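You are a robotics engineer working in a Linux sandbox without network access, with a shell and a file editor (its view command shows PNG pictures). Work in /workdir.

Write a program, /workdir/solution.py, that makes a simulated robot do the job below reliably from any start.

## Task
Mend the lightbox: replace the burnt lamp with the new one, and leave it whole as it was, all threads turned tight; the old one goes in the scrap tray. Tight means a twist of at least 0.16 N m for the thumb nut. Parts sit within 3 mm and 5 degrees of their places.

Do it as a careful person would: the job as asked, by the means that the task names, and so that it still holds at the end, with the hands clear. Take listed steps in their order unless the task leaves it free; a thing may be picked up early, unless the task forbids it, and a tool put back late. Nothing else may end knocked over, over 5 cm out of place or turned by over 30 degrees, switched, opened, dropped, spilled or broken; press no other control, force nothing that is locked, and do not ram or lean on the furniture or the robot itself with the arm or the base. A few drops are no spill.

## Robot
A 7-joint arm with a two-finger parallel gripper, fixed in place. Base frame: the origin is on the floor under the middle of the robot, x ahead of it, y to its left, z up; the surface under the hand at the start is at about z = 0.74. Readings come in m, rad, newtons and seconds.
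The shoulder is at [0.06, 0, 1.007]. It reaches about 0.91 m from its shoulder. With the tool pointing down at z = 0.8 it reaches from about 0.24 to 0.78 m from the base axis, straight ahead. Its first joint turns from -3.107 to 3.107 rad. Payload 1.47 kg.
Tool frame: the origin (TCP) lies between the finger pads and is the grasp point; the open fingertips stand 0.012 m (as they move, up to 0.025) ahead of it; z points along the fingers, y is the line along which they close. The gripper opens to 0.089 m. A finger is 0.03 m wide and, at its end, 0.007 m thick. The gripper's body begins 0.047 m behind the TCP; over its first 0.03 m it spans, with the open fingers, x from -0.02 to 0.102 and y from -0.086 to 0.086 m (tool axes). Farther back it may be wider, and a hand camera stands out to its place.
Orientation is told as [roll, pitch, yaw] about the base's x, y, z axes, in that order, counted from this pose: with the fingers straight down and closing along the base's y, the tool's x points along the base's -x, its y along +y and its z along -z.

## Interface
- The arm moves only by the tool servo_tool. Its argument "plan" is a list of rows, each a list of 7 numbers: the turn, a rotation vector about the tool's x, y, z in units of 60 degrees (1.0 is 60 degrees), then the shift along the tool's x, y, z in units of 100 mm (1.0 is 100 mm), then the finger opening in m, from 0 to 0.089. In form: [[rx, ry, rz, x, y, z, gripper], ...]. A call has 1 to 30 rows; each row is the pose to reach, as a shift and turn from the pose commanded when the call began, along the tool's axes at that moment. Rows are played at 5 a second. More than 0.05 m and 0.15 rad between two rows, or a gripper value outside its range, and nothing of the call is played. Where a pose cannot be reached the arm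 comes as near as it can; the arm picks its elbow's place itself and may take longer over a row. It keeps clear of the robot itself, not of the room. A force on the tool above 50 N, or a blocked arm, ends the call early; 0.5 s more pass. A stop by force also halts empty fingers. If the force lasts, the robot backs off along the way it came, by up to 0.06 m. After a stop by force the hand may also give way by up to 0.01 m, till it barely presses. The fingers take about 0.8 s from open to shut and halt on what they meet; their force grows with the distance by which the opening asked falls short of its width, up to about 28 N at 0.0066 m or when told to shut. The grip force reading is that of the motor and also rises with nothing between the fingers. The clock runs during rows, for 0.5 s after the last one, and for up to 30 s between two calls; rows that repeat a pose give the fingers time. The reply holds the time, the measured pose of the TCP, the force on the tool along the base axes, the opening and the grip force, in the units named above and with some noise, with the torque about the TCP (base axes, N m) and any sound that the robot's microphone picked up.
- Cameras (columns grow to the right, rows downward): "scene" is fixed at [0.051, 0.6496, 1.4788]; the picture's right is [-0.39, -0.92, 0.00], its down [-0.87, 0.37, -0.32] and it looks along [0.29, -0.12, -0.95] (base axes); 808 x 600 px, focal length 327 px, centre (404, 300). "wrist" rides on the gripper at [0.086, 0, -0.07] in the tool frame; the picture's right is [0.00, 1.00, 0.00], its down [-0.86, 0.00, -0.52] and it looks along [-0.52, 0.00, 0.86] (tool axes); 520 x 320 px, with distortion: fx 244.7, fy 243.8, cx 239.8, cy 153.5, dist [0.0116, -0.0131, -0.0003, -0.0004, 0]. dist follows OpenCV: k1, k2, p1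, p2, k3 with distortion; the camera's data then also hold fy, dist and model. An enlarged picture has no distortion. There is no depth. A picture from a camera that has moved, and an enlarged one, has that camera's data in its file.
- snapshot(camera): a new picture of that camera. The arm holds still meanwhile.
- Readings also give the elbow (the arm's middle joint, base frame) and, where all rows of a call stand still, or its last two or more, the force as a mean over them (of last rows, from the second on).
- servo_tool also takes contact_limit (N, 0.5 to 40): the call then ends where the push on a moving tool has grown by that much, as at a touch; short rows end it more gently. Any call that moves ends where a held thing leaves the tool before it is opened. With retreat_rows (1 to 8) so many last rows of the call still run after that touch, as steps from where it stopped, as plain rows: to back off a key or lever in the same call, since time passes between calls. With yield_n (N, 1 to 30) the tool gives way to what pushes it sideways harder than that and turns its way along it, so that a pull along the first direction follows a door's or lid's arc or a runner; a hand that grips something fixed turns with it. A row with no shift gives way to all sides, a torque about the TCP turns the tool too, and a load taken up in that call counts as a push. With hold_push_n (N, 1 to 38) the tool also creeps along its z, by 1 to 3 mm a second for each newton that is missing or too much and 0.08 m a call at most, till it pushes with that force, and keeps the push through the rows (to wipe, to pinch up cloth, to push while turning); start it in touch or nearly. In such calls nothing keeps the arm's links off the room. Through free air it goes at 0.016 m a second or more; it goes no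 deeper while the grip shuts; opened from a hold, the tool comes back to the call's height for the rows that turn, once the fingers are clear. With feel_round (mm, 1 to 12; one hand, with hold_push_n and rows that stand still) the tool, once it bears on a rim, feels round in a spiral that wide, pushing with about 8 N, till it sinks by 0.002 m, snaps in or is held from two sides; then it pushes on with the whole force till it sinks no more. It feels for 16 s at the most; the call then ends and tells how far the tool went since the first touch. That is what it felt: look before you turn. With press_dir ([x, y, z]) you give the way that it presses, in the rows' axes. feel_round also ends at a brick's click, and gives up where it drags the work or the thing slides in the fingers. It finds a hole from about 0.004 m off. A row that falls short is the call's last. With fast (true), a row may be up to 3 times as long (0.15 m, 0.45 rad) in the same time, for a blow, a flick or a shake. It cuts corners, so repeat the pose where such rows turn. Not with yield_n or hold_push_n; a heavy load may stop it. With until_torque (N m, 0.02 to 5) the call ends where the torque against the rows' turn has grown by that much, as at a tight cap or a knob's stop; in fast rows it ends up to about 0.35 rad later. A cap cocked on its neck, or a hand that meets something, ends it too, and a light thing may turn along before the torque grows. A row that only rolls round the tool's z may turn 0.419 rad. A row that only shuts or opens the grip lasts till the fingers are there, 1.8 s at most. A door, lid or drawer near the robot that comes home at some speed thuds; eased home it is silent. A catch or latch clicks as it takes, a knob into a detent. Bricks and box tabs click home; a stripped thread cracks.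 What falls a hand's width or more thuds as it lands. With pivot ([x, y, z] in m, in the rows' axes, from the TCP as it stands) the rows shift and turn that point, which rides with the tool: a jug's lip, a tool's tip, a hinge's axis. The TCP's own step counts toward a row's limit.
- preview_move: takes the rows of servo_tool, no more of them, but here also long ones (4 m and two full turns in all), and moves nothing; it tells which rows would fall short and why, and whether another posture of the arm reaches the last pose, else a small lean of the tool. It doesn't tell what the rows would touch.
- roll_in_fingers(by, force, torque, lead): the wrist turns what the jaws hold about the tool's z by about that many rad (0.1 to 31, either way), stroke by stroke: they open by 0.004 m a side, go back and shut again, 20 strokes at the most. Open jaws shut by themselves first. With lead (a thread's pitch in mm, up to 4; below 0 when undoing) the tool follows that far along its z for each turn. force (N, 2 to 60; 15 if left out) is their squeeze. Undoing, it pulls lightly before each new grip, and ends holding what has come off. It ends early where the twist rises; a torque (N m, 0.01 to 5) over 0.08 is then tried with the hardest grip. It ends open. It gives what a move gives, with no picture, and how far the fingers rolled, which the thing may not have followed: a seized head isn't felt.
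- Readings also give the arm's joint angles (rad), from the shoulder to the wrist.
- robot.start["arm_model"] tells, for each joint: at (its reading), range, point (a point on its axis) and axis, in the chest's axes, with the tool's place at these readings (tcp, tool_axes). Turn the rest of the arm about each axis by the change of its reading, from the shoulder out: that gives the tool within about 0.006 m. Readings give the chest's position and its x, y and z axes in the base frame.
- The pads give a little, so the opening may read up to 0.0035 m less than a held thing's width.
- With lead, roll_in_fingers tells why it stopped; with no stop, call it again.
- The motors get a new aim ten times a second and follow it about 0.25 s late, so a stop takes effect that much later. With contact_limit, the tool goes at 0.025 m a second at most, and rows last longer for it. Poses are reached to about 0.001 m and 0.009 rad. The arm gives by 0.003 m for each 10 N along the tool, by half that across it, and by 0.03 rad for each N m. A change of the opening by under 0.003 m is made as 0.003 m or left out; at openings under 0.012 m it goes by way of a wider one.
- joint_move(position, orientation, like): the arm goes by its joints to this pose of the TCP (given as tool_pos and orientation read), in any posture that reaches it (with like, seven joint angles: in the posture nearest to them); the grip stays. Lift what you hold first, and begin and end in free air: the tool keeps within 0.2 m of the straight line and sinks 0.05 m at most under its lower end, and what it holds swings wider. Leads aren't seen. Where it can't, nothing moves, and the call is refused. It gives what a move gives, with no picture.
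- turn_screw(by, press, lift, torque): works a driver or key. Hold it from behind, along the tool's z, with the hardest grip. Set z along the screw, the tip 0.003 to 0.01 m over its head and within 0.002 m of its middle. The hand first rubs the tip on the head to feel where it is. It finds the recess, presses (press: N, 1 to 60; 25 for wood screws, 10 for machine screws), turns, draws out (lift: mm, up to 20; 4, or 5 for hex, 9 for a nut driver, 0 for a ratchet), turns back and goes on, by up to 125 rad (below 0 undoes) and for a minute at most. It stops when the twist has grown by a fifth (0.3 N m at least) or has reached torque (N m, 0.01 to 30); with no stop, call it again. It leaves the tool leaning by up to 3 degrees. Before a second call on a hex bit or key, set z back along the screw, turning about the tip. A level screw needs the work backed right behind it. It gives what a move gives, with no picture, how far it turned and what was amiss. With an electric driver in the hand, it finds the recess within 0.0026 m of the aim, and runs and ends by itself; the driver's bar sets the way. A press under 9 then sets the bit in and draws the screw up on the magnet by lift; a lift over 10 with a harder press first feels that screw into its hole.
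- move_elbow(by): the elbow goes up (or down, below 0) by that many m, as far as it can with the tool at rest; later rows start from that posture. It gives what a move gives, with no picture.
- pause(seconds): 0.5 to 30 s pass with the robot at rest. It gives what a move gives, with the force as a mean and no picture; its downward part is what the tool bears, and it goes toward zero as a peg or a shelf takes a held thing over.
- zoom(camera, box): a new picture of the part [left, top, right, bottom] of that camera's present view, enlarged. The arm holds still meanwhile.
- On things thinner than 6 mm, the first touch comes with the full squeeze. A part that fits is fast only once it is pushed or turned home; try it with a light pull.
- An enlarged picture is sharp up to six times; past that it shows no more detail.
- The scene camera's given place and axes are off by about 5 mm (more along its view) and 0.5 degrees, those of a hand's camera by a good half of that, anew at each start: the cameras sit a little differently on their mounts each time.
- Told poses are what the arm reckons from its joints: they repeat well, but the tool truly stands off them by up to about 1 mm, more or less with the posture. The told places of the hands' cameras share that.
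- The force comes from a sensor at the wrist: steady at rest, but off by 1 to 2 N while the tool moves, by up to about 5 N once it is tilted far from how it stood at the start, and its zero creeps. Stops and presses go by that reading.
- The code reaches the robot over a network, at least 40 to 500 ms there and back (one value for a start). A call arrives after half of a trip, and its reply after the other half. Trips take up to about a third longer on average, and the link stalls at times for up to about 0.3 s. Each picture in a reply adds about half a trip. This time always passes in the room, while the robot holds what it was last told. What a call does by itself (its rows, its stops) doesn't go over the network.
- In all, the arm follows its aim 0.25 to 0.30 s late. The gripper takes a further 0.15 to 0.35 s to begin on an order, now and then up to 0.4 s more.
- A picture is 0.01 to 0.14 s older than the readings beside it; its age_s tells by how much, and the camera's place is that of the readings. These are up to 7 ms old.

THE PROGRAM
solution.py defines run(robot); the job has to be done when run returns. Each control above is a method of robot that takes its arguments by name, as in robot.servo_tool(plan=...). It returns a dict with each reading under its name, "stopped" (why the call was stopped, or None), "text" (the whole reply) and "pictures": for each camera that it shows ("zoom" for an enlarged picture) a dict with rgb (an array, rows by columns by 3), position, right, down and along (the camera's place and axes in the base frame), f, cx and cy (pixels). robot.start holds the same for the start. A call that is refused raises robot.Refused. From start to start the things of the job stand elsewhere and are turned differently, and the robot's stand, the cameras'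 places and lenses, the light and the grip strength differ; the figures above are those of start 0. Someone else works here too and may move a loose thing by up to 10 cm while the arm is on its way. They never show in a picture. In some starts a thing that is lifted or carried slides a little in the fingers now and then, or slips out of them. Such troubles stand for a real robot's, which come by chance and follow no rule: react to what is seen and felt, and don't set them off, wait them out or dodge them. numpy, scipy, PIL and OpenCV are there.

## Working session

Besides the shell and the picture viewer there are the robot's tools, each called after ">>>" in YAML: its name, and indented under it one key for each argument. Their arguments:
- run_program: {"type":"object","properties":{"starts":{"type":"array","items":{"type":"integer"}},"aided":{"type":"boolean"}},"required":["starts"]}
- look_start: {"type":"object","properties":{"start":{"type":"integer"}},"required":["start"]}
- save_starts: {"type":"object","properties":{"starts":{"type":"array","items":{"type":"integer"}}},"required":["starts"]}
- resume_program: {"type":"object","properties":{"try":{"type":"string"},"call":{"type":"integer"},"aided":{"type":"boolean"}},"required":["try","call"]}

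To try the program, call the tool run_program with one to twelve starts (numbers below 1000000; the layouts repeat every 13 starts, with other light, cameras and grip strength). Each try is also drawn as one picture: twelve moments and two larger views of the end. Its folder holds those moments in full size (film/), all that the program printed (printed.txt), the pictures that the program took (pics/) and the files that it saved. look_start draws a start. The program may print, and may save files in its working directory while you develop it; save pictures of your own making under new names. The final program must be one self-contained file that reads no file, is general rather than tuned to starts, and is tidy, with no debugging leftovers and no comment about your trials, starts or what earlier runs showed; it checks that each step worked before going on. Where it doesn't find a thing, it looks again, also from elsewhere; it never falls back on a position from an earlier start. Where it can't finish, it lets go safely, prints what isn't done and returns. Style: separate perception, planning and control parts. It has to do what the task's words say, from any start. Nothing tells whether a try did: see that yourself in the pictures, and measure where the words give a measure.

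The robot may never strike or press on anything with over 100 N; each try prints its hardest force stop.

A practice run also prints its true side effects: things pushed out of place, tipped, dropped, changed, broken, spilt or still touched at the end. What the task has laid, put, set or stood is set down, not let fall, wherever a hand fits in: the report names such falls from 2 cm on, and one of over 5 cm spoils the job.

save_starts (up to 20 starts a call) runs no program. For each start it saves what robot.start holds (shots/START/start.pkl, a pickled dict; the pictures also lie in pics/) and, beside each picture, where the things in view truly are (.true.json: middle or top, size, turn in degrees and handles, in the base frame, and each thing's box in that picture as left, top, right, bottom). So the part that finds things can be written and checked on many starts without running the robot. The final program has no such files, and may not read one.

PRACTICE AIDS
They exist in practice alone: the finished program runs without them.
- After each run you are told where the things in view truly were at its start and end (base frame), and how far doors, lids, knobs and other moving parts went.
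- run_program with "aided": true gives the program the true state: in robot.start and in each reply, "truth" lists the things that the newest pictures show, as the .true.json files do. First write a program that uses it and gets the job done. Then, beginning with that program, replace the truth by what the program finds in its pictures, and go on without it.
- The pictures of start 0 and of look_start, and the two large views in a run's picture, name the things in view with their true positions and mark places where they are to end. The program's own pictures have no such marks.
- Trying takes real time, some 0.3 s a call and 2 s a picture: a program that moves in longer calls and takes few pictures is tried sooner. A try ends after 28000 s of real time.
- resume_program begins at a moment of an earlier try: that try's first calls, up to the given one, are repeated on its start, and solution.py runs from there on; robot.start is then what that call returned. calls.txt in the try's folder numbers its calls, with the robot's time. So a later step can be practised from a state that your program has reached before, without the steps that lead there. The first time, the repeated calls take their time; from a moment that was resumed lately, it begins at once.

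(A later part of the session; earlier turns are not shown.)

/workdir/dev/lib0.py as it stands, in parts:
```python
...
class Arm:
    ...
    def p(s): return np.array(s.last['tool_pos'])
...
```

>>> run_program:
  starts: [1,2,4,5,7,8,9,11,12]
  aided: true

```text
start 1: the program ran to its end; ended at 37 s after 27 calls; force stops 0; side effects: none; picture: runs/015_start1/film.png
truly, at the start (base frame, m): lightbox housing middle [0.631, 0.099, 0.768], turned -20.0 degrees; new lamp middle [0.845, 0.035, 0.75], turned -155.0 degrees; sign face middle [0.631, 0.099, 0.765], turned -20.0 degrees; face frame middle [0.631, 0.099, 0.779], turned -20.0 degrees; thumb nut middle [0.532, 0.136, 0.791], turned -20.0 degrees; thumb nut middle [0.731, 0.063, 0.791], turned -20.0 degrees; scrap tray top [0.455, 0.278, 0.744], turned -45.0 degrees
truly, at the end (base frame, m): lightbox housing middle [0.631, 0.099, 0.768], turned -20.0 degrees; new lamp middle [0.845, 0.035, 0.75], turned -155.0 degrees; sign face middle [0.631, 0.099, 0.765], turned -20.0 degrees; face frame middle [0.631, 0.099, 0.779], turned -20.0 degrees; thumb nut middle [0.532, 0.136, 0.791], turned -20.0 degrees; thumb nut middle [0.731, 0.063, 0.791], turned -20.0 degrees; scrap tray top [0.455, 0.278, 0.744], turned -45.0 degrees; scrap tray middle [0.455, 0.278, 0.752], turned -45.0 degrees; leaflet middle [0.781, 0.422, 0.873], turned -60.0 degrees
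truly, parts that move: brown mailer right inner wall turns from 90 (shut) to 0 (open) degrees: 0 at the start, 0 to 0 on the way, 0 at the end; brown mailer right wall top turns from 90 (shut) to 0 (open) degrees: 0 at the start, 0 to 0 on the way, 0 at the end; brown mailer right outer wall turns from 90 (shut) to 0 (open) degrees: 0 at the start, 0 to 0 on the way, 0 at the end; brown mailer right back ear turns from 90 (shut) to 0 (open) degrees: 0 at the start, 0 to 0 on the way, 0 at the end; brown mailer right front ear turns from 90 (shut) to 0 (open) degrees: -0 at the start, -0 to -0 on the way, -0 at the end; brown mailer right lid wing turns from 90 (shut) to 0 (open) degrees: 0 at the start, 0 to 0 on the way, 0 at the end
[0.55, -0.628, -0.759, 2.41, -0.689, 0.794, 0.504]
[0.497, 0.431, -0.394, 1.642, 0.18, 1.103, -2.417]
{(0.781, 0.422, 0.873): -60.0}

start 2: the program ran to its end; ended at 43 s after 27 calls; force stops 0; side effects: none; picture: runs/015_start2/film.png
truly, at the start (base frame, m): lightbox housing middle [0.712, 0.123, 0.768], turned -5.0 degrees; new lamp middle [0.64, -0.059, 0.75], turned 149.0 degrees; sign face middle [0.712, 0.123, 0.765], turned -5.0 degrees; face frame middle [0.712, 0.123, 0.779], turned -5.0 degrees; thumb nut middle [0.606, 0.132, 0.791], turned -5.0 degrees; thumb nut middle [0.817, 0.114, 0.791], turned -5.0 degrees; scrap tray top [0.49, 0.243, 0.744], turned -45.0 degrees; scrap tray middle [0.49, 0.243, 0.752], turned -45.0 degrees
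truly, at the end (base frame, m): lightbox housing middle [0.712, 0.123, 0.768], turned -5.0 degrees; new lamp middle [0.64, -0.059, 0.75], turned 149.0 degrees; sign face middle [0.712, 0.123, 0.765], turned -5.0 degrees; face frame middle [0.712, 0.123, 0.779], turned -5.0 degrees; thumb nut middle [0.606, 0.132, 0.791], turned -5.0 degrees; thumb nut middle [0.817, 0.114, 0.791], turned -5.0 degrees; scrap tray top [0.49, 0.243, 0.744], turned -45.0 degrees; leaflet middle [0.878, 0.316, 0.873], turned -41.0 degrees; scrap tray middle [0.49, 0.243, 0.752], turned -45.0 degrees
truly, parts that move: brown mailer right inner wall turns from 90 (shut) to 0 (open) degrees: 0 at the start, 0 to 0 on the way, 0 at the end; brown mailer right wall top turns from 90 (shut) to 0 (open) degrees: 0 at the start, 0 to 0 on the way, 0 at the end; brown mailer right outer wall turns from 90 (shut) to 0 (open) degrees: 0 at the start, 0 to 0 on the way, 0 at the end; brown mailer right back ear turns from 90 (shut) to 0 (open) degrees: 0 at the start, 0 to 0 on the way, 0 at the end; brown mailer right front ear turns from 90 (shut) to 0 (open) degrees: -0 at the start, -0 to -0 on the way, -0 at the end; brown mailer right lid wing turns from 90 (shut) to 0 (open) degrees: 0 at the start, 0 to 0 on the way, 0 at the end; brown mailer back wall turns from 90 (shut) to 0 (open) degrees: -0 at the start, -0 to -0 on the way, -0 at the end
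[0.562, -0.623, -0.757, 2.407, -0.675, 0.791, 0.494]
[0.379, 0.75, -0.321, 1.127, 0.223, 1.297, -2.407]
{(0.878, 0.316, 0.873): -41.0}

start 4: the program ran to its end; ended at 38 s after 27 calls; force stops 0; side effects: none; picture: runs/015_start4/film.png
truly, at the start (base frame, m): lightbox housing middle [0.709, 0.06, 0.768], turned 0.0 degrees; new lamp middle [0.886, -0.097, 0.75], turned 68.0 degrees; sign face middle [0.709, 0.06, 0.765], turned 0.0 degrees; face frame middle [0.709, 0.06, 0.779], turned 0.0 degrees; thumb nut middle [0.603, 0.06, 0.791], turned 0.0 degrees; thumb nut middle [0.815, 0.06, 0.791], turned 0.0 degrees; scrap tray top [0.525, 0.207, 0.744], turned -45.0 degrees
truly, at the end (base frame, m): lightbox housing middle [0.709, 0.06, 0.768], turned 0.0 degrees; new lamp middle [0.886, -0.097, 0.75], turned 68.0 degrees; sign face middle [0.709, 0.06, 0.765], turned 0.0 degrees; face frame middle [0.709, 0.06, 0.779], turned 0.0 degrees; thumb nut middle [0.603, 0.06, 0.791], turned 0.0 degrees; thumb nut middle [0.815, 0.06, 0.791], turned 0.0 degrees; scrap tray top [0.525, 0.207, 0.744], turned -45.0 degrees; leaflet middle [0.868, 0.271, 0.873], turned -41.0 degrees; scrap tray middle [0.525, 0.207, 0.752], turned -45.0 degrees
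truly, parts that move: brown mailer right inner wall turns from 90 (shut) to 0 (open) degrees: 0 at the start, 0 to 0 on the way, 0 at the end; brown mailer right wall top turns from 90 (shut) to 0 (open) degrees: 0 at the start, 0 to 0 on the way, 0 at the end; brown mailer right outer wall turns from 90 (shut) to 0 (open) degrees: 0 at the start, 0 to 0 on the way, 0 at the end; brown mailer right back ear turns from 90 (shut) to 0 (open) degrees: 0 at the start, 0 to 0 on the way, 0 at the end; brown mailer right front ear turns from 90 (shut) to 0 (open) degrees: -0 at the start, -0 to -0 on the way, -0 at the end; brown mailer right lid wing turns from 90 (shut) to 0 (open) degrees: 0 at the start, 0 to 0 on the way, 0 at the end; brown mailer back wall turns from 90 (shut) to 0 (open) degrees: -0 at the start, -0 to -0 on the way, -0 at the end
[0.51, -0.648, -0.789, 2.402, -0.714, 0.813, 0.524]
[0.321, 0.716, -0.363, 1.197, 0.248, 1.272, -2.423]
{(0.868, 0.271, 0.873): -41.0}

start 5: the program crashed; ended at 0 s after 1 calls; force stops 0; side effects: none; picture: runs/015_start5/film.png
truly, at the start (base frame, m): lightbox housing middle [0.698, 0.063, 0.768], turned 19.0 degrees; new lamp middle [0.838, -0.027, 0.75], turned -120.0 degrees; sign face middle [0.698, 0.063, 0.765], turned 19.0 degrees; face frame middle [0.698, 0.063, 0.779], turned 19.0 degrees; thumb nut middle [0.598, 0.029, 0.791], turned 19.0 degrees; thumb nut middle [0.799, 0.097, 0.791], turned 19.0 degrees; scrap tray top [0.561, 0.243, 0.744], turned -45.0 degrees; brown mailer right outer wall middle [0.345, 0.38, 0.741], turned to 0.0 degrees (shut 90.0, open 0.0); brown mailer right wall top middle [0.369, 0.355, 0.741], turned to 0.0 degrees (shut 90.0, open 0.0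); brown mailer right inner wall middle [0.394, 0.331, 0.741], turned to 0.0 degrees (shut 90.0, open 0.0); brown mailer right front ear middle [0.274, 0.321, 0.741], turned to -0.0 degrees (shut 90.0, open 0.0); brown mailer right back ear middle [0.404, 0.45, 0.741], turned to 0.0 degrees (shut 90.0, open 0.0); brown mailer middle [0.249, 0.476, 0.741], turned -45.0 degrees; brown mailer front wall middle [0.184, 0.41, 0.741], turned to 0.0 degrees (shut 90.0, open 0.0); brown mailer back wall middle [0.315, 0.541, 0.741], turned to -0.0 degrees (shut 90.0, open 0.0); brown mailer right lid wing middle [0.462, 0.525, 0.741], turned to 0.0 degrees (shut 90.0, open 0.0)
truly, at the end (base frame, m): lightbox housing middle [0.698, 0.063, 0.768], turned 19.0 degrees; new lamp middle [0.838, -0.027, 0.75], turned -120.0 degrees; sign face middle [0.698, 0.063, 0.765], turned 19.0 degrees; face frame middle [0.698, 0.063, 0.779], turned 19.0 degrees; thumb nut middle [0.598, 0.029, 0.791], turned 19.0 degrees; thumb nut middle [0.799, 0.097, 0.791], turned 19.0 degrees; scrap tray top [0.561, 0.243, 0.744], turned -45.0 degrees; brown mailer right outer wall middle [0.345, 0.38, 0.741], turned to 0.0 degrees (shut 90.0, open 0.0); brown mailer right wall top middle [0.369, 0.355, 0.741], turned to 0.0 degrees (shut 90.0, open 0.0); brown mailer right inner wall middle [0.394, 0.331, 0.741], turned to 0.0 degrees (shut 90.0, open 0.0); brown mailer right front ear middle [0.274, 0.321, 0.741], turned to -0.0 degrees (shut 90.0, open 0.0); brown mailer right back ear middle [0.404, 0.45, 0.741], turned to 0.0 degrees (shut 90.0, open 0.0); brown mailer middle [0.249, 0.476, 0.741], turned -45.0 degrees; brown mailer front wall middle [0.184, 0.41, 0.741], turned to 0.0 degrees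 (shut 90.0, open 0.0); brown mailer back wall middle [0.315, 0.541, 0.741], turned to -0.0 degrees (shut 90.0, open 0.0); brown mailer right lid wing middle [0.462, 0.525, 0.741], turned to 0.0 degrees (shut 90.0, open 0.0)
truly, parts that move: brown mailer right outer wall turns from 90 (shut) to 0 (open) degrees: 0 at the start, 0 to 0 on the way, 0 at the end; brown mailer right wall top turns from 90 (shut) to 0 (open) degrees: 0 at the start, 0 to 0 on the way, 0 at the end; brown mailer right inner wall turns from 90 (shut) to 0 (open) degrees: 0 at the start, 0 to 0 on the way, 0 at the end; brown mailer right front ear turns from 90 (shut) to 0 (open) degrees: -0 at the start, -0 to -0 on the way, -0 at the end; brown mailer right back ear turns from 90 (shut) to 0 (open) degrees: 0 at the start, 0 to 0 on the way, 0 at the end; brown mailer front wall turns from 90 (shut) to 0 (open) degrees: 0 at the start, 0 to 0 on the way, 0 at the end; brown mailer back wall turns from 90 (shut) to 0 (open) degrees: -0 at the start, -0 to -0 on the way, -0 at the end; brown mailer right lid wing turns from 90 (shut) to 0 (open) degrees: 0 at the start, 0 to 0 on the way, 0 at the end
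Traceback (most recent call last):
  File "solution.py", line 121, in run
    a.take(robot.joint_move(position=list(map(float,p)),orientation=list(map(float,to_o(R))),like=[float(A),0,0,1.8,0,1.8,0])); a.cp,a.cR=p,R; first=False
           ~~~~~~~~~~~~~~~~^^^^^^^^^^^^^^^^^^^^^^^^^^^^^^^^^^^^^^^^^^^^^^^^^^^^^^^^^^^^^^^^^^^^^^^^^^^^^^^^^^^^^^^^^^^^^^^^^^
Refused: it found no way there; nothing moved

start 7: the program crashed; ended at 0 s after 1 calls; force stops 0; side effects: none; picture: runs/015_start7/film.png
truly, at the start (base frame, m): lightbox housing middle [0.728, -0.108, 0.768], turned -63.0 degrees; new lamp middle [0.909, -0.006, 0.75], turned 22.0 degrees; sign face middle [0.728, -0.108, 0.765], turned -63.0 degrees; face frame middle [0.728, -0.108, 0.779], turned -63.0 degrees; thumb nut middle [0.68, -0.013, 0.791], turned -63.0 degrees; thumb nut middle [0.777, -0.202, 0.791], turned -63.0 degrees; scrap tray top [0.557, 0.096, 0.744], turned 123.0 degrees; scrap tray middle [0.557, 0.096, 0.752], turned 123.0 degrees; brown mailer right inner wall middle [0.394, 0.261, 0.741], turned to 0.0 degrees (shut 90.0, open 0.0); brown mailer right wall top middle [0.369, 0.285, 0.741], turned to 0.0 degrees (shut 90.0, open 0.0); brown mailer right front ear middle [0.274, 0.25, 0.741], turned to -0.0 degrees (shut 90.0, open 0.0); brown mailer right outer wall middle [0.345, 0.309, 0.741], turned to 0.0 degrees (shut 90.0, open 0.0)
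truly, at the end (base frame, m): lightbox housing middle [0.728, -0.108, 0.768], turned -63.0 degrees; new lamp middle [0.909, -0.006, 0.75], turned 22.0 degrees; sign face middle [0.728, -0.108, 0.765], turned -63.0 degrees; face frame middle [0.728, -0.108, 0.779], turned -63.0 degrees; thumb nut middle [0.68, -0.013, 0.791], turned -63.0 degrees; thumb nut middle [0.777, -0.202, 0.791], turned -63.0 degrees; scrap tray top [0.557, 0.096, 0.744], turned 123.0 degrees; scrap tray middle [0.557, 0.096, 0.752], turned 123.0 degrees; brown mailer right inner wall middle [0.394, 0.261, 0.741], turned to 0.0 degrees (shut 90.0, open 0.0); brown mailer right wall top middle [0.369, 0.285, 0.741], turned to 0.0 degrees (shut 90.0, open 0.0); brown mailer right front ear middle [0.274, 0.25, 0.741], turned to -0.0 degrees (shut 90.0, open 0.0); brown mailer right outer wall middle [0.345, 0.309, 0.741], turned to 0.0 degrees (shut 90.0, open 0.0)
truly, parts that move: brown mailer right inner wall turns from 90 (shut) to 0 (open) degrees: 0 at the start, 0 to 0 on the way, 0 at the end; brown mailer right wall top turns from 90 (shut) to 0 (open) degrees: 0 at the start, 0 to 0 on the way, 0 at the end; brown mailer right front ear turns from 90 (shut) to 0 (open) degrees: -0 at the start, -0 to -0 on the way, -0 at the end; brown mailer right outer wall turns from 90 (shut) to 0 (open) degrees: 0 at the start, 0 to 0 on the way, 0 at the end
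Traceback (most recent call last):
  File "solution.py", line 121, in run
    a.take(robot.joint_move(position=list(map(float,p)),orientation=list(map(float,to_o(R))),like=[float(A),0,0,1.8,0,1.8,0])); a.cp,a.cR=p,R; first=False
           ~~~~~~~~~~~~~~~~^^^^^^^^^^^^^^^^^^^^^^^^^^^^^^^^^^^^^^^^^^^^^^^^^^^^^^^^^^^^^^^^^^^^^^^^^^^^^^^^^^^^^^^^^^^^^^^^^^
Refused: it found no way there; nothing moved

start 8: the program ran to its end; ended at 46 s after 27 calls; force stops 0; side effects: none; picture: runs/015_start8/film.png
truly, at the start (base frame, m): lightbox housing middle [0.318, 0.603, 0.768], turned 17.0 degrees; new lamp middle [0.378, 0.408, 0.75], turned -14.0 degrees; sign face middle [0.318, 0.603, 0.765], turned 17.0 degrees; face frame middle [0.318, 0.603, 0.779], turned 17.0 degrees; thumb nut middle [0.217, 0.571, 0.791], turned 17.0 degrees; thumb nut middle [0.419, 0.635, 0.791], turned 17.0 degrees; scrap tray top [0.068, 0.531, 0.744], turned 169.0 degrees; scrap tray middle [0.068, 0.531, 0.752], turned 169.0 degrees
truly, at the end (base frame, m): lightbox housing middle [0.318, 0.603, 0.768], turned 17.0 degrees; new lamp middle [0.378, 0.408, 0.75], turned -14.0 degrees; sign face middle [0.318, 0.603, 0.765], turned 17.0 degrees; face frame middle [0.318, 0.603, 0.779], turned 17.0 degrees; thumb nut middle [0.217, 0.571, 0.791], turned 17.0 degrees; thumb nut middle [0.419, 0.635, 0.791], turned 17.0 degrees; scrap tray top [0.068, 0.531, 0.744], turned 169.0 degrees; leaflet middle [0.246, 0.822, 0.873], turned -7.0 degrees; scrap tray middle [0.068, 0.531, 0.752], turned 169.0 degrees
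truly, parts that move: brown mailer right inner wall turns from 90 (shut) to 0 (open) degrees: 0 at the start, 0 to 0 on the way, 0 at the end; brown mailer right wall top turns from 90 (shut) to 0 (open) degrees: 0 at the start, 0 to 0 on the way, 0 at the end; brown mailer right outer wall turns from 90 (shut) to 0 (open) degrees: 0 at the start, 0 to 0 on the way, 0 at the end; brown mailer right front ear turns from 90 (shut) to 0 (open) degrees: -0 at the start, -0 to -0 on the way, -0 at the end; brown mailer right back ear turns from 90 (shut) to 0 (open) degrees: 0 at the start, 0 to 0 on the way, 0 at the end; brown mailer right lid wing turns from 90 (shut) to 0 (open) degrees: 0 at the start, 0 to 0 on the way, 0 at the end
[-0.229, -0.635, 0.771, 2.407, 0.702, 0.799, -0.515]
[0.592, 0.99, 1.115, 1.122, -0.855, 1.475, -1.927]
{(0.246, 0.822, 0.873): -7.0}

start 9: the program ran to its end; ended at 36 s after 27 calls; force stops 0; side effects: none; picture: runs/015_start9/film.png
truly, at the start (base frame, m): lightbox housing middle [0.749, 0.144, 0.768], turned -46.0 degrees; new lamp middle [0.895, -0.066, 0.75], turned 28.0 degrees; sign face middle [0.749, 0.144, 0.765], turned -46.0 degrees; face frame middle [0.749, 0.144, 0.779], turned -46.0 degrees; thumb nut middle [0.676, 0.221, 0.791], turned -46.0 degrees; thumb nut middle [0.823, 0.067, 0.791], turned -46.0 degrees; scrap tray top [0.561, 0.243, 0.744], turned -45.0 degrees; brown mailer right front ear middle [0.274, 0.321, 0.741], turned to -0.0 degrees (shut 90.0, open 0.0); brown mailer right outer wall middle [0.345, 0.38, 0.741], turned to 0.0 degrees (shut 90.0, open 0.0); brown mailer right wall top middle [0.369, 0.355, 0.741], turned to 0.0 degrees (shut 90.0, open 0.0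); brown mailer right inner wall middle [0.394, 0.331, 0.741], turned to 0.0 degrees (shut 90.0, open 0.0); brown mailer front wall middle [0.184, 0.41, 0.741], turned to 0.0 degrees (shut 90.0, open 0.0); brown mailer middle [0.249, 0.476, 0.741], turned -45.0 degrees; brown mailer right back ear middle [0.404, 0.45, 0.741], turned to 0.0 degrees (shut 90.0, open 0.0); brown mailer back wall middle [0.315, 0.541, 0.741], turned to -0.0 degrees (shut 90.0, open 0.0); brown mailer right lid wing middle [0.462, 0.525, 0.741], turned to 0.0 degrees (shut 90.0, open 0.0)
truly, at the end (base frame, m): lightbox housing middle [0.749, 0.144, 0.768], turned -46.0 degrees; new lamp middle [0.895, -0.066, 0.75], turned 28.0 degrees; sign face middle [0.749, 0.144, 0.765], turned -46.0 degrees; face frame middle [0.749, 0.144, 0.779], turned -46.0 degrees; thumb nut middle [0.676, 0.221, 0.791], turned -46.0 degrees; thumb nut middle [0.823, 0.067, 0.791], turned -46.0 degrees; scrap tray top [0.561, 0.243, 0.744], turned -45.0 degrees; scrap tray middle [0.561, 0.243, 0.752], turned -45.0 degrees; leaflet middle [0.986, 0.262, 0.873], turned -49.0 degrees; brown mailer right inner wall middle [0.394, 0.331, 0.741], turned to 0.0 degrees (shut 90.0, open 0.0); brown mailer right wall top middle [0.369, 0.355, 0.741], turned to 0.0 degrees (shut 90.0, open 0.0)
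truly, parts that move: brown mailer right front ear turns from 90 (shut) to 0 (open) degrees: -0 at the start, -0 to -0 on the way, -0 at the end; brown mailer right outer wall turns from 90 (shut) to 0 (open) degrees: 0 at the start, 0 to 0 on the way, 0 at the end; brown mailer right wall top turns from 90 (shut) to 0 (open) degrees: 0 at the start, 0 to 0 on the way, 0 at the end; brown mailer right inner wall turns from 90 (shut) to 0 (open) degrees: 0 at the start, 0 to 0 on the way, 0 at the end; brown mailer front wall turns from 90 (shut) to 0 (open) degrees: 0 at the start, 0 to 0 on the way, 0 at the end; brown mailer right back ear turns from 90 (shut) to 0 (open) degrees: 0 at the start, 0 to 0 on the way, 0 at the end; brown mailer back wall turns from 90 (shut) to 0 (open) degrees: -0 at the start, -0 to -0 on the way, -0 at the end; brown mailer right lid wing turns from 90 (shut) to 0 (open) degrees: 0 at the start, 0 to 0 on the way, 0 at the end
[-0.234, -0.66, 0.803, 2.4, 0.737, 0.826, -0.534]
[-0.318, 0.953, 1.007, 1.1, -0.768, 1.443, -1.96]
{(0.986, 0.262, 0.873): -49.0}

start 11: the program ran to its end; ended at 42 s after 27 calls; force stops 0; side effects: none; picture: runs/015_start11/film.png
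truly, at the start (base frame, m): lightbox housing middle [0.637, 0.187, 0.768], turned -65.0 degrees; new lamp middle [0.527, 0.045, 0.75], turned 33.0 degrees; sign face middle [0.637, 0.187, 0.765], turned -65.0 degrees; face frame middle [0.637, 0.187, 0.779], turned -65.0 degrees; thumb nut middle [0.592, 0.282, 0.791], turned -65.0 degrees; thumb nut middle [0.682, 0.091, 0.791], turned -65.0 degrees; scrap tray top [0.384, 0.349, 0.744], turned -45.0 degrees; scrap tray middle [0.384, 0.349, 0.752], turned -45.0 degrees; brown mailer right inner wall middle [0.217, 0.437, 0.741], turned to 0.0 degrees (shut 90.0, open 0.0); brown mailer right wall top middle [0.193, 0.462, 0.741], turned to 0.0 degrees (shut 90.0, open 0.0); brown mailer right outer wall middle [0.168, 0.486, 0.741], turned to 0.0 degrees (shut 90.0, open 0.0); brown mailer right back ear middle [0.227, 0.556, 0.741], turned to 0.0 degrees (shut 90.0, open 0.0); brown mailer right lid wing middle [0.285, 0.631, 0.741], turned to 0.0 degrees (shut 90.0, open 0.0); brown mailer middle [0.072, 0.582, 0.741], turned -45.0 degrees
truly, at the end (base frame, m): lightbox housing middle [0.637, 0.187, 0.768], turned -65.0 degrees; new lamp middle [0.527, 0.045, 0.75], turned 33.0 degrees; sign face middle [0.637, 0.187, 0.765], turned -65.0 degrees; face frame middle [0.637, 0.187, 0.779], turned -65.0 degrees; thumb nut middle [0.592, 0.282, 0.791], turned -65.0 degrees; thumb nut middle [0.682, 0.091, 0.791], turned -65.0 degrees; scrap tray top [0.384, 0.349, 0.744], turned -45.0 degrees; leaflet middle [0.753, 0.41, 0.873], turned -54.0 degrees; scrap tray middle [0.384, 0.349, 0.752], turned -45.0 degrees
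truly, parts that move: brown mailer right inner wall turns from 90 (shut) to 0 (open) degrees: 0 at the start, 0 to 0 on the way, 0 at the end; brown mailer right wall top turns from 90 (shut) to 0 (open) degrees: 0 at the start, 0 to 0 on the way, 0 at the end; brown mailer right outer wall turns from 90 (shut) to 0 (open) degrees: 0 at the start, 0 to 0 on the way, 0 at the end; brown mailer right back ear turns from 90 (shut) to 0 (open) degrees: 0 at the start, 0 to 0 on the way, 0 at the end; brown mailer right lid wing turns from 90 (shut) to 0 (open) degrees: 0 at the start, 0 to 0 on the way, 0 at the end; brown mailer right front ear turns from 90 (shut) to 0 (open) degrees: -0 at the start, -0 to -0 on the way, -0 at the end
[-0.143, -0.672, 0.813, 2.402, 0.759, 0.833, -0.552]
[-0.476, 0.89, 1.223, 1.442, -0.834, 1.393, -1.845]
{(0.753, 0.41, 0.873): -54.0}

start 12: the program ran to its end; ended at 39 s after 27 calls; force stops 0; side effects: none; picture: runs/015_start12/film.png
truly, at the start (base frame, m): lightbox housing middle [0.632, 0.003, 0.768], turned -25.0 degrees; new lamp middle [0.715, 0.206, 0.75], turned -45.0 degrees; sign face middle [0.632, 0.003, 0.765], turned -25.0 degrees; face frame middle [0.632, 0.003, 0.779], turned -25.0 degrees; thumb nut middle [0.535, 0.048, 0.791], turned -25.0 degrees; thumb nut middle [0.728, -0.041, 0.791], turned -25.0 degrees; scrap tray top [0.525, 0.278, 0.744], turned -45.0 degrees
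truly, at the end (base frame, m): lightbox housing middle [0.632, 0.003, 0.768], turned -25.0 degrees; new lamp middle [0.715, 0.206, 0.75], turned -45.0 degrees; sign face middle [0.632, 0.003, 0.765], turned -25.0 degrees; face frame middle [0.632, 0.003, 0.779], turned -25.0 degrees; thumb nut middle [0.535, 0.048, 0.791], turned -25.0 degrees; thumb nut middle [0.728, -0.041, 0.791], turned -25.0 degrees; scrap tray top [0.525, 0.278, 0.744], turned -45.0 degrees; scrap tray middle [0.525, 0.278, 0.752], turned -45.0 degrees; leaflet middle [0.842, 0.375, 0.873], turned -49.0 degrees
truly, parts that move: brown mailer right inner wall turns from 90 (shut) to 0 (open) degrees: 0 at the start, 0 to 0 on the way, 0 at the end; brown mailer right wall top turns from 90 (shut) to 0 (open) degrees: 0 at the start, 0 to 0 on the way, 0 at the end; brown mailer right outer wall turns from 90 (shut) to 0 (open) degrees: 0 at the start, 0 to 0 on the way, 0 at the end; brown mailer right back ear turns from 90 (shut) to 0 (open) degrees: 0 at the start, 0 to 0 on the way, 0 at the end; brown mailer right front ear turns from 90 (shut) to 0 (open) degrees: -0 at the start, -0 to -0 on the way, -0 at the end
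[0.476, -0.681, -0.822, 2.398, -0.768, 0.841, 0.56]
[0.429, 0.421, -0.504, 1.682, 0.225, 1.093, -2.445]
{(0.842, 0.375, 0.873): -49.0}
```

```bash
cd /workdir/dev; cat > o1.py <<'E'
import pickle,glob,numpy as np,cv2
def undist(p):
    K=np.array([[p['f'],0,p['cx']],[0,p.get('fy',p['f']),p['cy']],[0,0,1]])
    return cv2.undistort(p['rgb'],K,np.array(p['dist'])) if 'dist' in p else p['rgb']
def ortho(p,X):
    d=X-p['position']; z=d@p['along']
    u=p['cx']+p['f']*(d@p['right'])/z; v=p['cy']+p.get('fy',p['f'])*(d@p['down'])/z
    u[z<0.05]=-10
    return cv2.remap(undist(p),u.astype('f4'),v.astype('f4'),cv2.INTER_LINEAR)
rows=[]
for s in (2,8,9,11):
    D=pickle.load(open(f'../runs/015_start{s}/data.pkl','rb'))
    c=[t for t in D[-1]['truth'] if t['name']=='lightbox housing'][0]['centre']
    g=np.arange(-130,130)*0.004
    X=np.stack(list(np.meshgrid(c[0]-g,c[1]-g,indexing='ij'))+[np.full((260,260),0.74)],-1)
    rows.append(np.hstack([ortho(d['pic'],X) for d in D[:6]]))
cv2.imwrite('/tmp/m.png',np.vstack(rows)[...,::-1])
E
python3 o1.py
```

```text
(no output)
```

View /tmp/m.png

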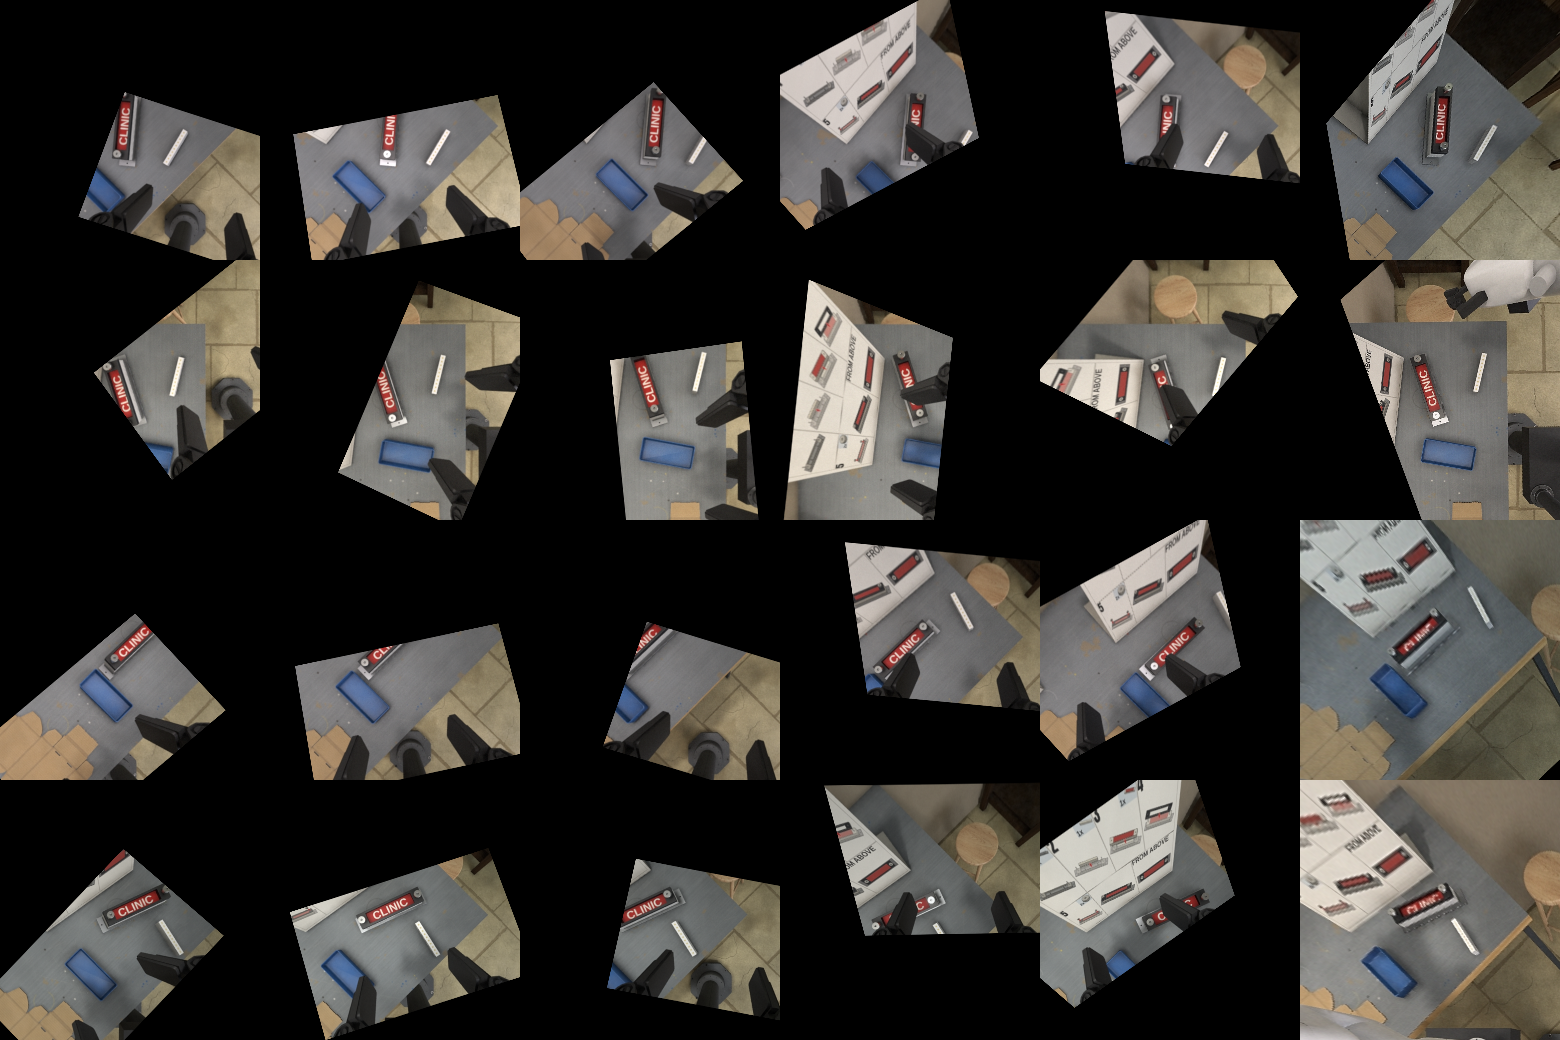

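```bash
cd /workdir; ls; ls dev; cat dev/lib0.py; cat dev/mk.sh; cat dev/mont.py
```

```text
dev
pics
runs
shots
solution.py
start0
e1.py
e2.py
e3.py
lib0.py
mk.sh
mont.py
o1.py
import numpy as np, time, pickle, cv2
from scipy.spatial.transform import Rotation as Rot
R0=np.diag([-1.,1.,-1.])
def rot(v): return Rot.from_rotvec(np.asarray(v,float)).as_matrix()
def rotvec(R): return Rot.from_matrix(R).as_rotvec()
def rz(a): return rot([0,0,a])
def down(yaw): return rz(yaw)@R0
def to_R(o): return Rot.from_euler('xyz',o).as_matrix()@R0
def to_o(R): return Rot.from_matrix(R@R0).as_euler('xyz')
np.set_printoptions(precision=4,suppress=True,linewidth=160)
class Arm:
    def __init__(s,robot):
        s.r=robot; s.last=robot.start; s.sync(); s.gap=0.089 if s.last['finger_force']<1 and s.last['finger_gap']>0.085 else (0.0 if s.last['finger_force']>3 else s.last['finger_gap'])
        s.truth=robot.start.get('truth')
    @property
    def p(s): return np.array(s.last['tool_pos'])
    @property
    def R(s): return to_R(s.last['orientation'])
    def sync(s): s.cp=s.p; s.cR=s.R
    def show(s,tag=''):
        l=s.last
        extra=[x for x in l['text'].split('\n') if x.split(':')[0] not in ('t','tool_pos','orientation','ft_force','moment','finger_gap','finger_force','joint angles','elbow','chest position','chest axes',"joints allow a turn about the tool's z of")]
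        print(tag,'t',l['t'],'p',l['tool_pos'],'o',l['orientation'],'F',l['ft_force'],'M',l['moment'],'gap',l['finger_gap'],'gf',l['finger_force'],'q',l['joint angles'],'|',l['stopped'],'|',extra)
    def take(s,r):
        s.last=r
        if 'truth' in r: s.truth=r['truth']
    def rows(s,poses,**kw):
        for i in range(0,len(poses),30):
            ch=poses[i:i+30]
            plan=[list(map(float,[*(rotvec(s.cR.T@R)/(np.pi/3)),*(s.cR.T@(p-s.cp)/0.1),g])) for p,R,g in ch]
            s.take(s.r.servo_tool(plan=plan,**kw))
            s.gap=ch[-1][2]
            if 'out of reach' in s.last['text']: s.show('SHORT'); s.sync(); return False
            if s.last['stopped']:
                s.sync(); return False
            s.cp,s.cR=np.array(ch[-1][0]),ch[-1][1]
        return True
    def line(s,p0,R0_,p,R,g,step=0.03,turn=0.12):
        w=rotvec(R0_.T@R)
        n=max(1,int(np.ceil(max(np.linalg.norm(p-p0)/step,np.linalg.norm(w)/turn))))
        return [(p0+(p-p0)*k/n,R0_@rot(w*k/n),g) for k in range(1,n+1)]
    def go(s,p=None,R=None,g=None,step=0.03,turn=0.12,hold=0,**kw):
        p=s.cp if p is None else np.array(p,float); R=s.cR if R is None else R; g=s.gap if g is None else g
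        ps=s.line(s.cp,s.cR,p,R,g,step,turn)
        return s.rows(ps+[ps[-1]]*hold,**kw)
    def by(s,d,**kw): return s.go(s.cp+np.array(d),**kw)
    def grip(s,g,n=2): return s.rows([(s.cp,s.cR,g)]*n)
    def pause(s,t=0.5): s.take(s.r.pause(seconds=t)); return np.array(s.last['mean force'])
    def roll(s,**kw):
        s.take(s.r.roll_in_fingers(**kw)); s.sync()
    def snap(s,cam='wrist'):
        r=s.r.snapshot(camera=cam)
        if 'truth' in r: s.truth=r['truth']
        return r['pictures'][cam]
    def zoom(s,box,cam='wrist'):
        r=s.r.zoom(camera=cam,box=[int(b) for b in box])
        if 'truth' in r: s.truth=r['truth']
        return r['pictures']['zoom']
    def find(s,name): return [t for t in s.truth if t['name']==name and 'centre' in t]
    def tell(s):
        for t in s.truth:
            if 'centre' in t and 'mailer' not in t['name']: print('   T',t['name'],t['centre'],t['size'],t['yaw'],t['tilt'],t['foot_top_z'])
AX=None
class Kin:
    def __init__(s,start):
        m=start['arm_model']; s.at=np.array(m['at']); s.P=np.array(m['point'])+start['chest position']; s.A=np.array(m['axis']); s.A/=np.linalg.norm(s.A,axis=1)[:,None]
        s.tcp=np.array(m['tcp'])+start['chest position']; s.T=np.array(m['tool_axes']).T; s.lim=np.array(m['range'])
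    def fk(s,q):
        R=np.eye(3);t=np.zeros(3);Ps=[];As=[]
        for i in range(7):
            Ps.append(R@s.P[i]+t);As.append(R@s.A[i])
            Q=rot(s.A[i]*(q[i]-s.at[i])); t=t+R@(s.P[i]-Q@s.P[i]); R=R@Q
        return R@s.tcp+t,R@s.T,np.array(Ps),np.array(As)
    def ik(s,p,R,q7=0):
        az=np.arctan2(p[1],p[0]-0.06)
        q=np.array([az,0.5,0,1.5,0,1.2,q7]); free=[0,1,3,4,5,6]
        for it in range(100):
            pp,RR,Ps,As=s.fk(q)
            e=np.r_[p-pp,0.3*rotvec(R@RR.T)]
            if np.linalg.norm(e)<1e-5: break
            J=np.r_[np.cross(As,pp-Ps).T,0.3*As.T][:,free]
            d=np.linalg.solve(J.T@J+1e-4*np.eye(6),J.T@e); q[free]+=d*min(1,0.3/np.abs(d).max())
        q[6]=(q[6]+np.pi)%(2*np.pi)-np.pi
        return q,np.linalg.norm(e)
def jgo(a,k,p,R):
    q,e=k.ik(np.array(p,float),R); print('ik',q,e)
    a.take(a.r.joint_move(position=list(map(float,p)),orientation=list(map(float,to_o(R))),like=list(map(float,np.clip(q,k.lim[:,0],k.lim[:,1]))))); a.cp=np.array(p,float); a.cR=R
def proj(pic,X):
    d=np.asarray(X,float)-pic['position']
    z=d@pic['along']
    return np.stack([pic['cx']+pic['f']*(d@pic['right'])/z,pic['cy']+pic.get('fy',pic['f'])*(d@pic['down'])/z],-1)
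def wrap(x): return (x+np.pi)%(2*np.pi)-np.pi
def az(p): return np.arctan2(p[1],p[0]-0.06)
def near_yaw(yaw,p):
    y0=az(p)+np.pi
    return y0+wrap(2*(yaw-y0))/2
def yaw_of(R): return np.arctan2(-R[1,0],-R[0,0])
def T(a,tag=''): print('  T',tag,[(t['name'],t['centre'],t['yaw'],t['tilt']) for t in a.truth if 'centre' in t and 'mailer' not in t['name'] and 'leaf' not in t['name'] and 'tray' not in t['name']])
def brief(a,tag):
    l=a.last; print(tag,l['t'],l['tool_pos'],l['orientation'],'F',l.get('mean force',l['ft_force']),'M',l['moment'],'gap',l['finger_gap'],l['finger_force'],(l['stopped'] or '')[:60],[x for x in l['text'].split('\n') if x.split(':')[0] in ('sound','heard','fingers rolled','strokes','stopped','twist')] )
def turn_to(a,yaw,p=None,g=None,**kw):
    p=a.cp if p is None else np.array(p,float); g=a.gap if g is None else g
    y0=yaw_of(a.cR); y0=az(a.cp)+np.pi+wrap(y0-az(a.cp)-np.pi)
    yaw=az(p)+np.pi+wrap(yaw-az(p)-np.pi)
    n=max(1,int(np.ceil(max(abs(yaw-y0)/0.13,np.linalg.norm(p-a.cp)/0.03))))
    return a.rows([(a.cp+(p-a.cp)*i/n,down(y0+(yaw-y0)*i/n),g) for i in range(1,n+1)],**kw)
#!/bin/bash
cat "$@" > /workdir/solution.py
import sys
from PIL import Image
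def mont(files,out,cols=2,rot=0,scale=1):
    ims=[Image.open(f).convert('RGB').rotate(rot,expand=True) for f in files]
    if scale!=1: ims=[i.resize((int(i.width*scale),int(i.height*scale)),Image.LANCZOS) for i in ims]
    w=max(i.width for i in ims);h=max(i.height for i in ims)
    W=Image.new('RGB',(w*cols,h*((len(ims)+cols-1)//cols)))
    for k,i in enumerate(ims): W.paste(i,((k%cols)*w,(k//cols)*h))
    W.save(out)
if __name__=='__main__':
    mont(sys.argv[4:],'/tmp/m.png',int(sys.argv[1]),int(sys.argv[2]),float(sys.argv[3]))
```

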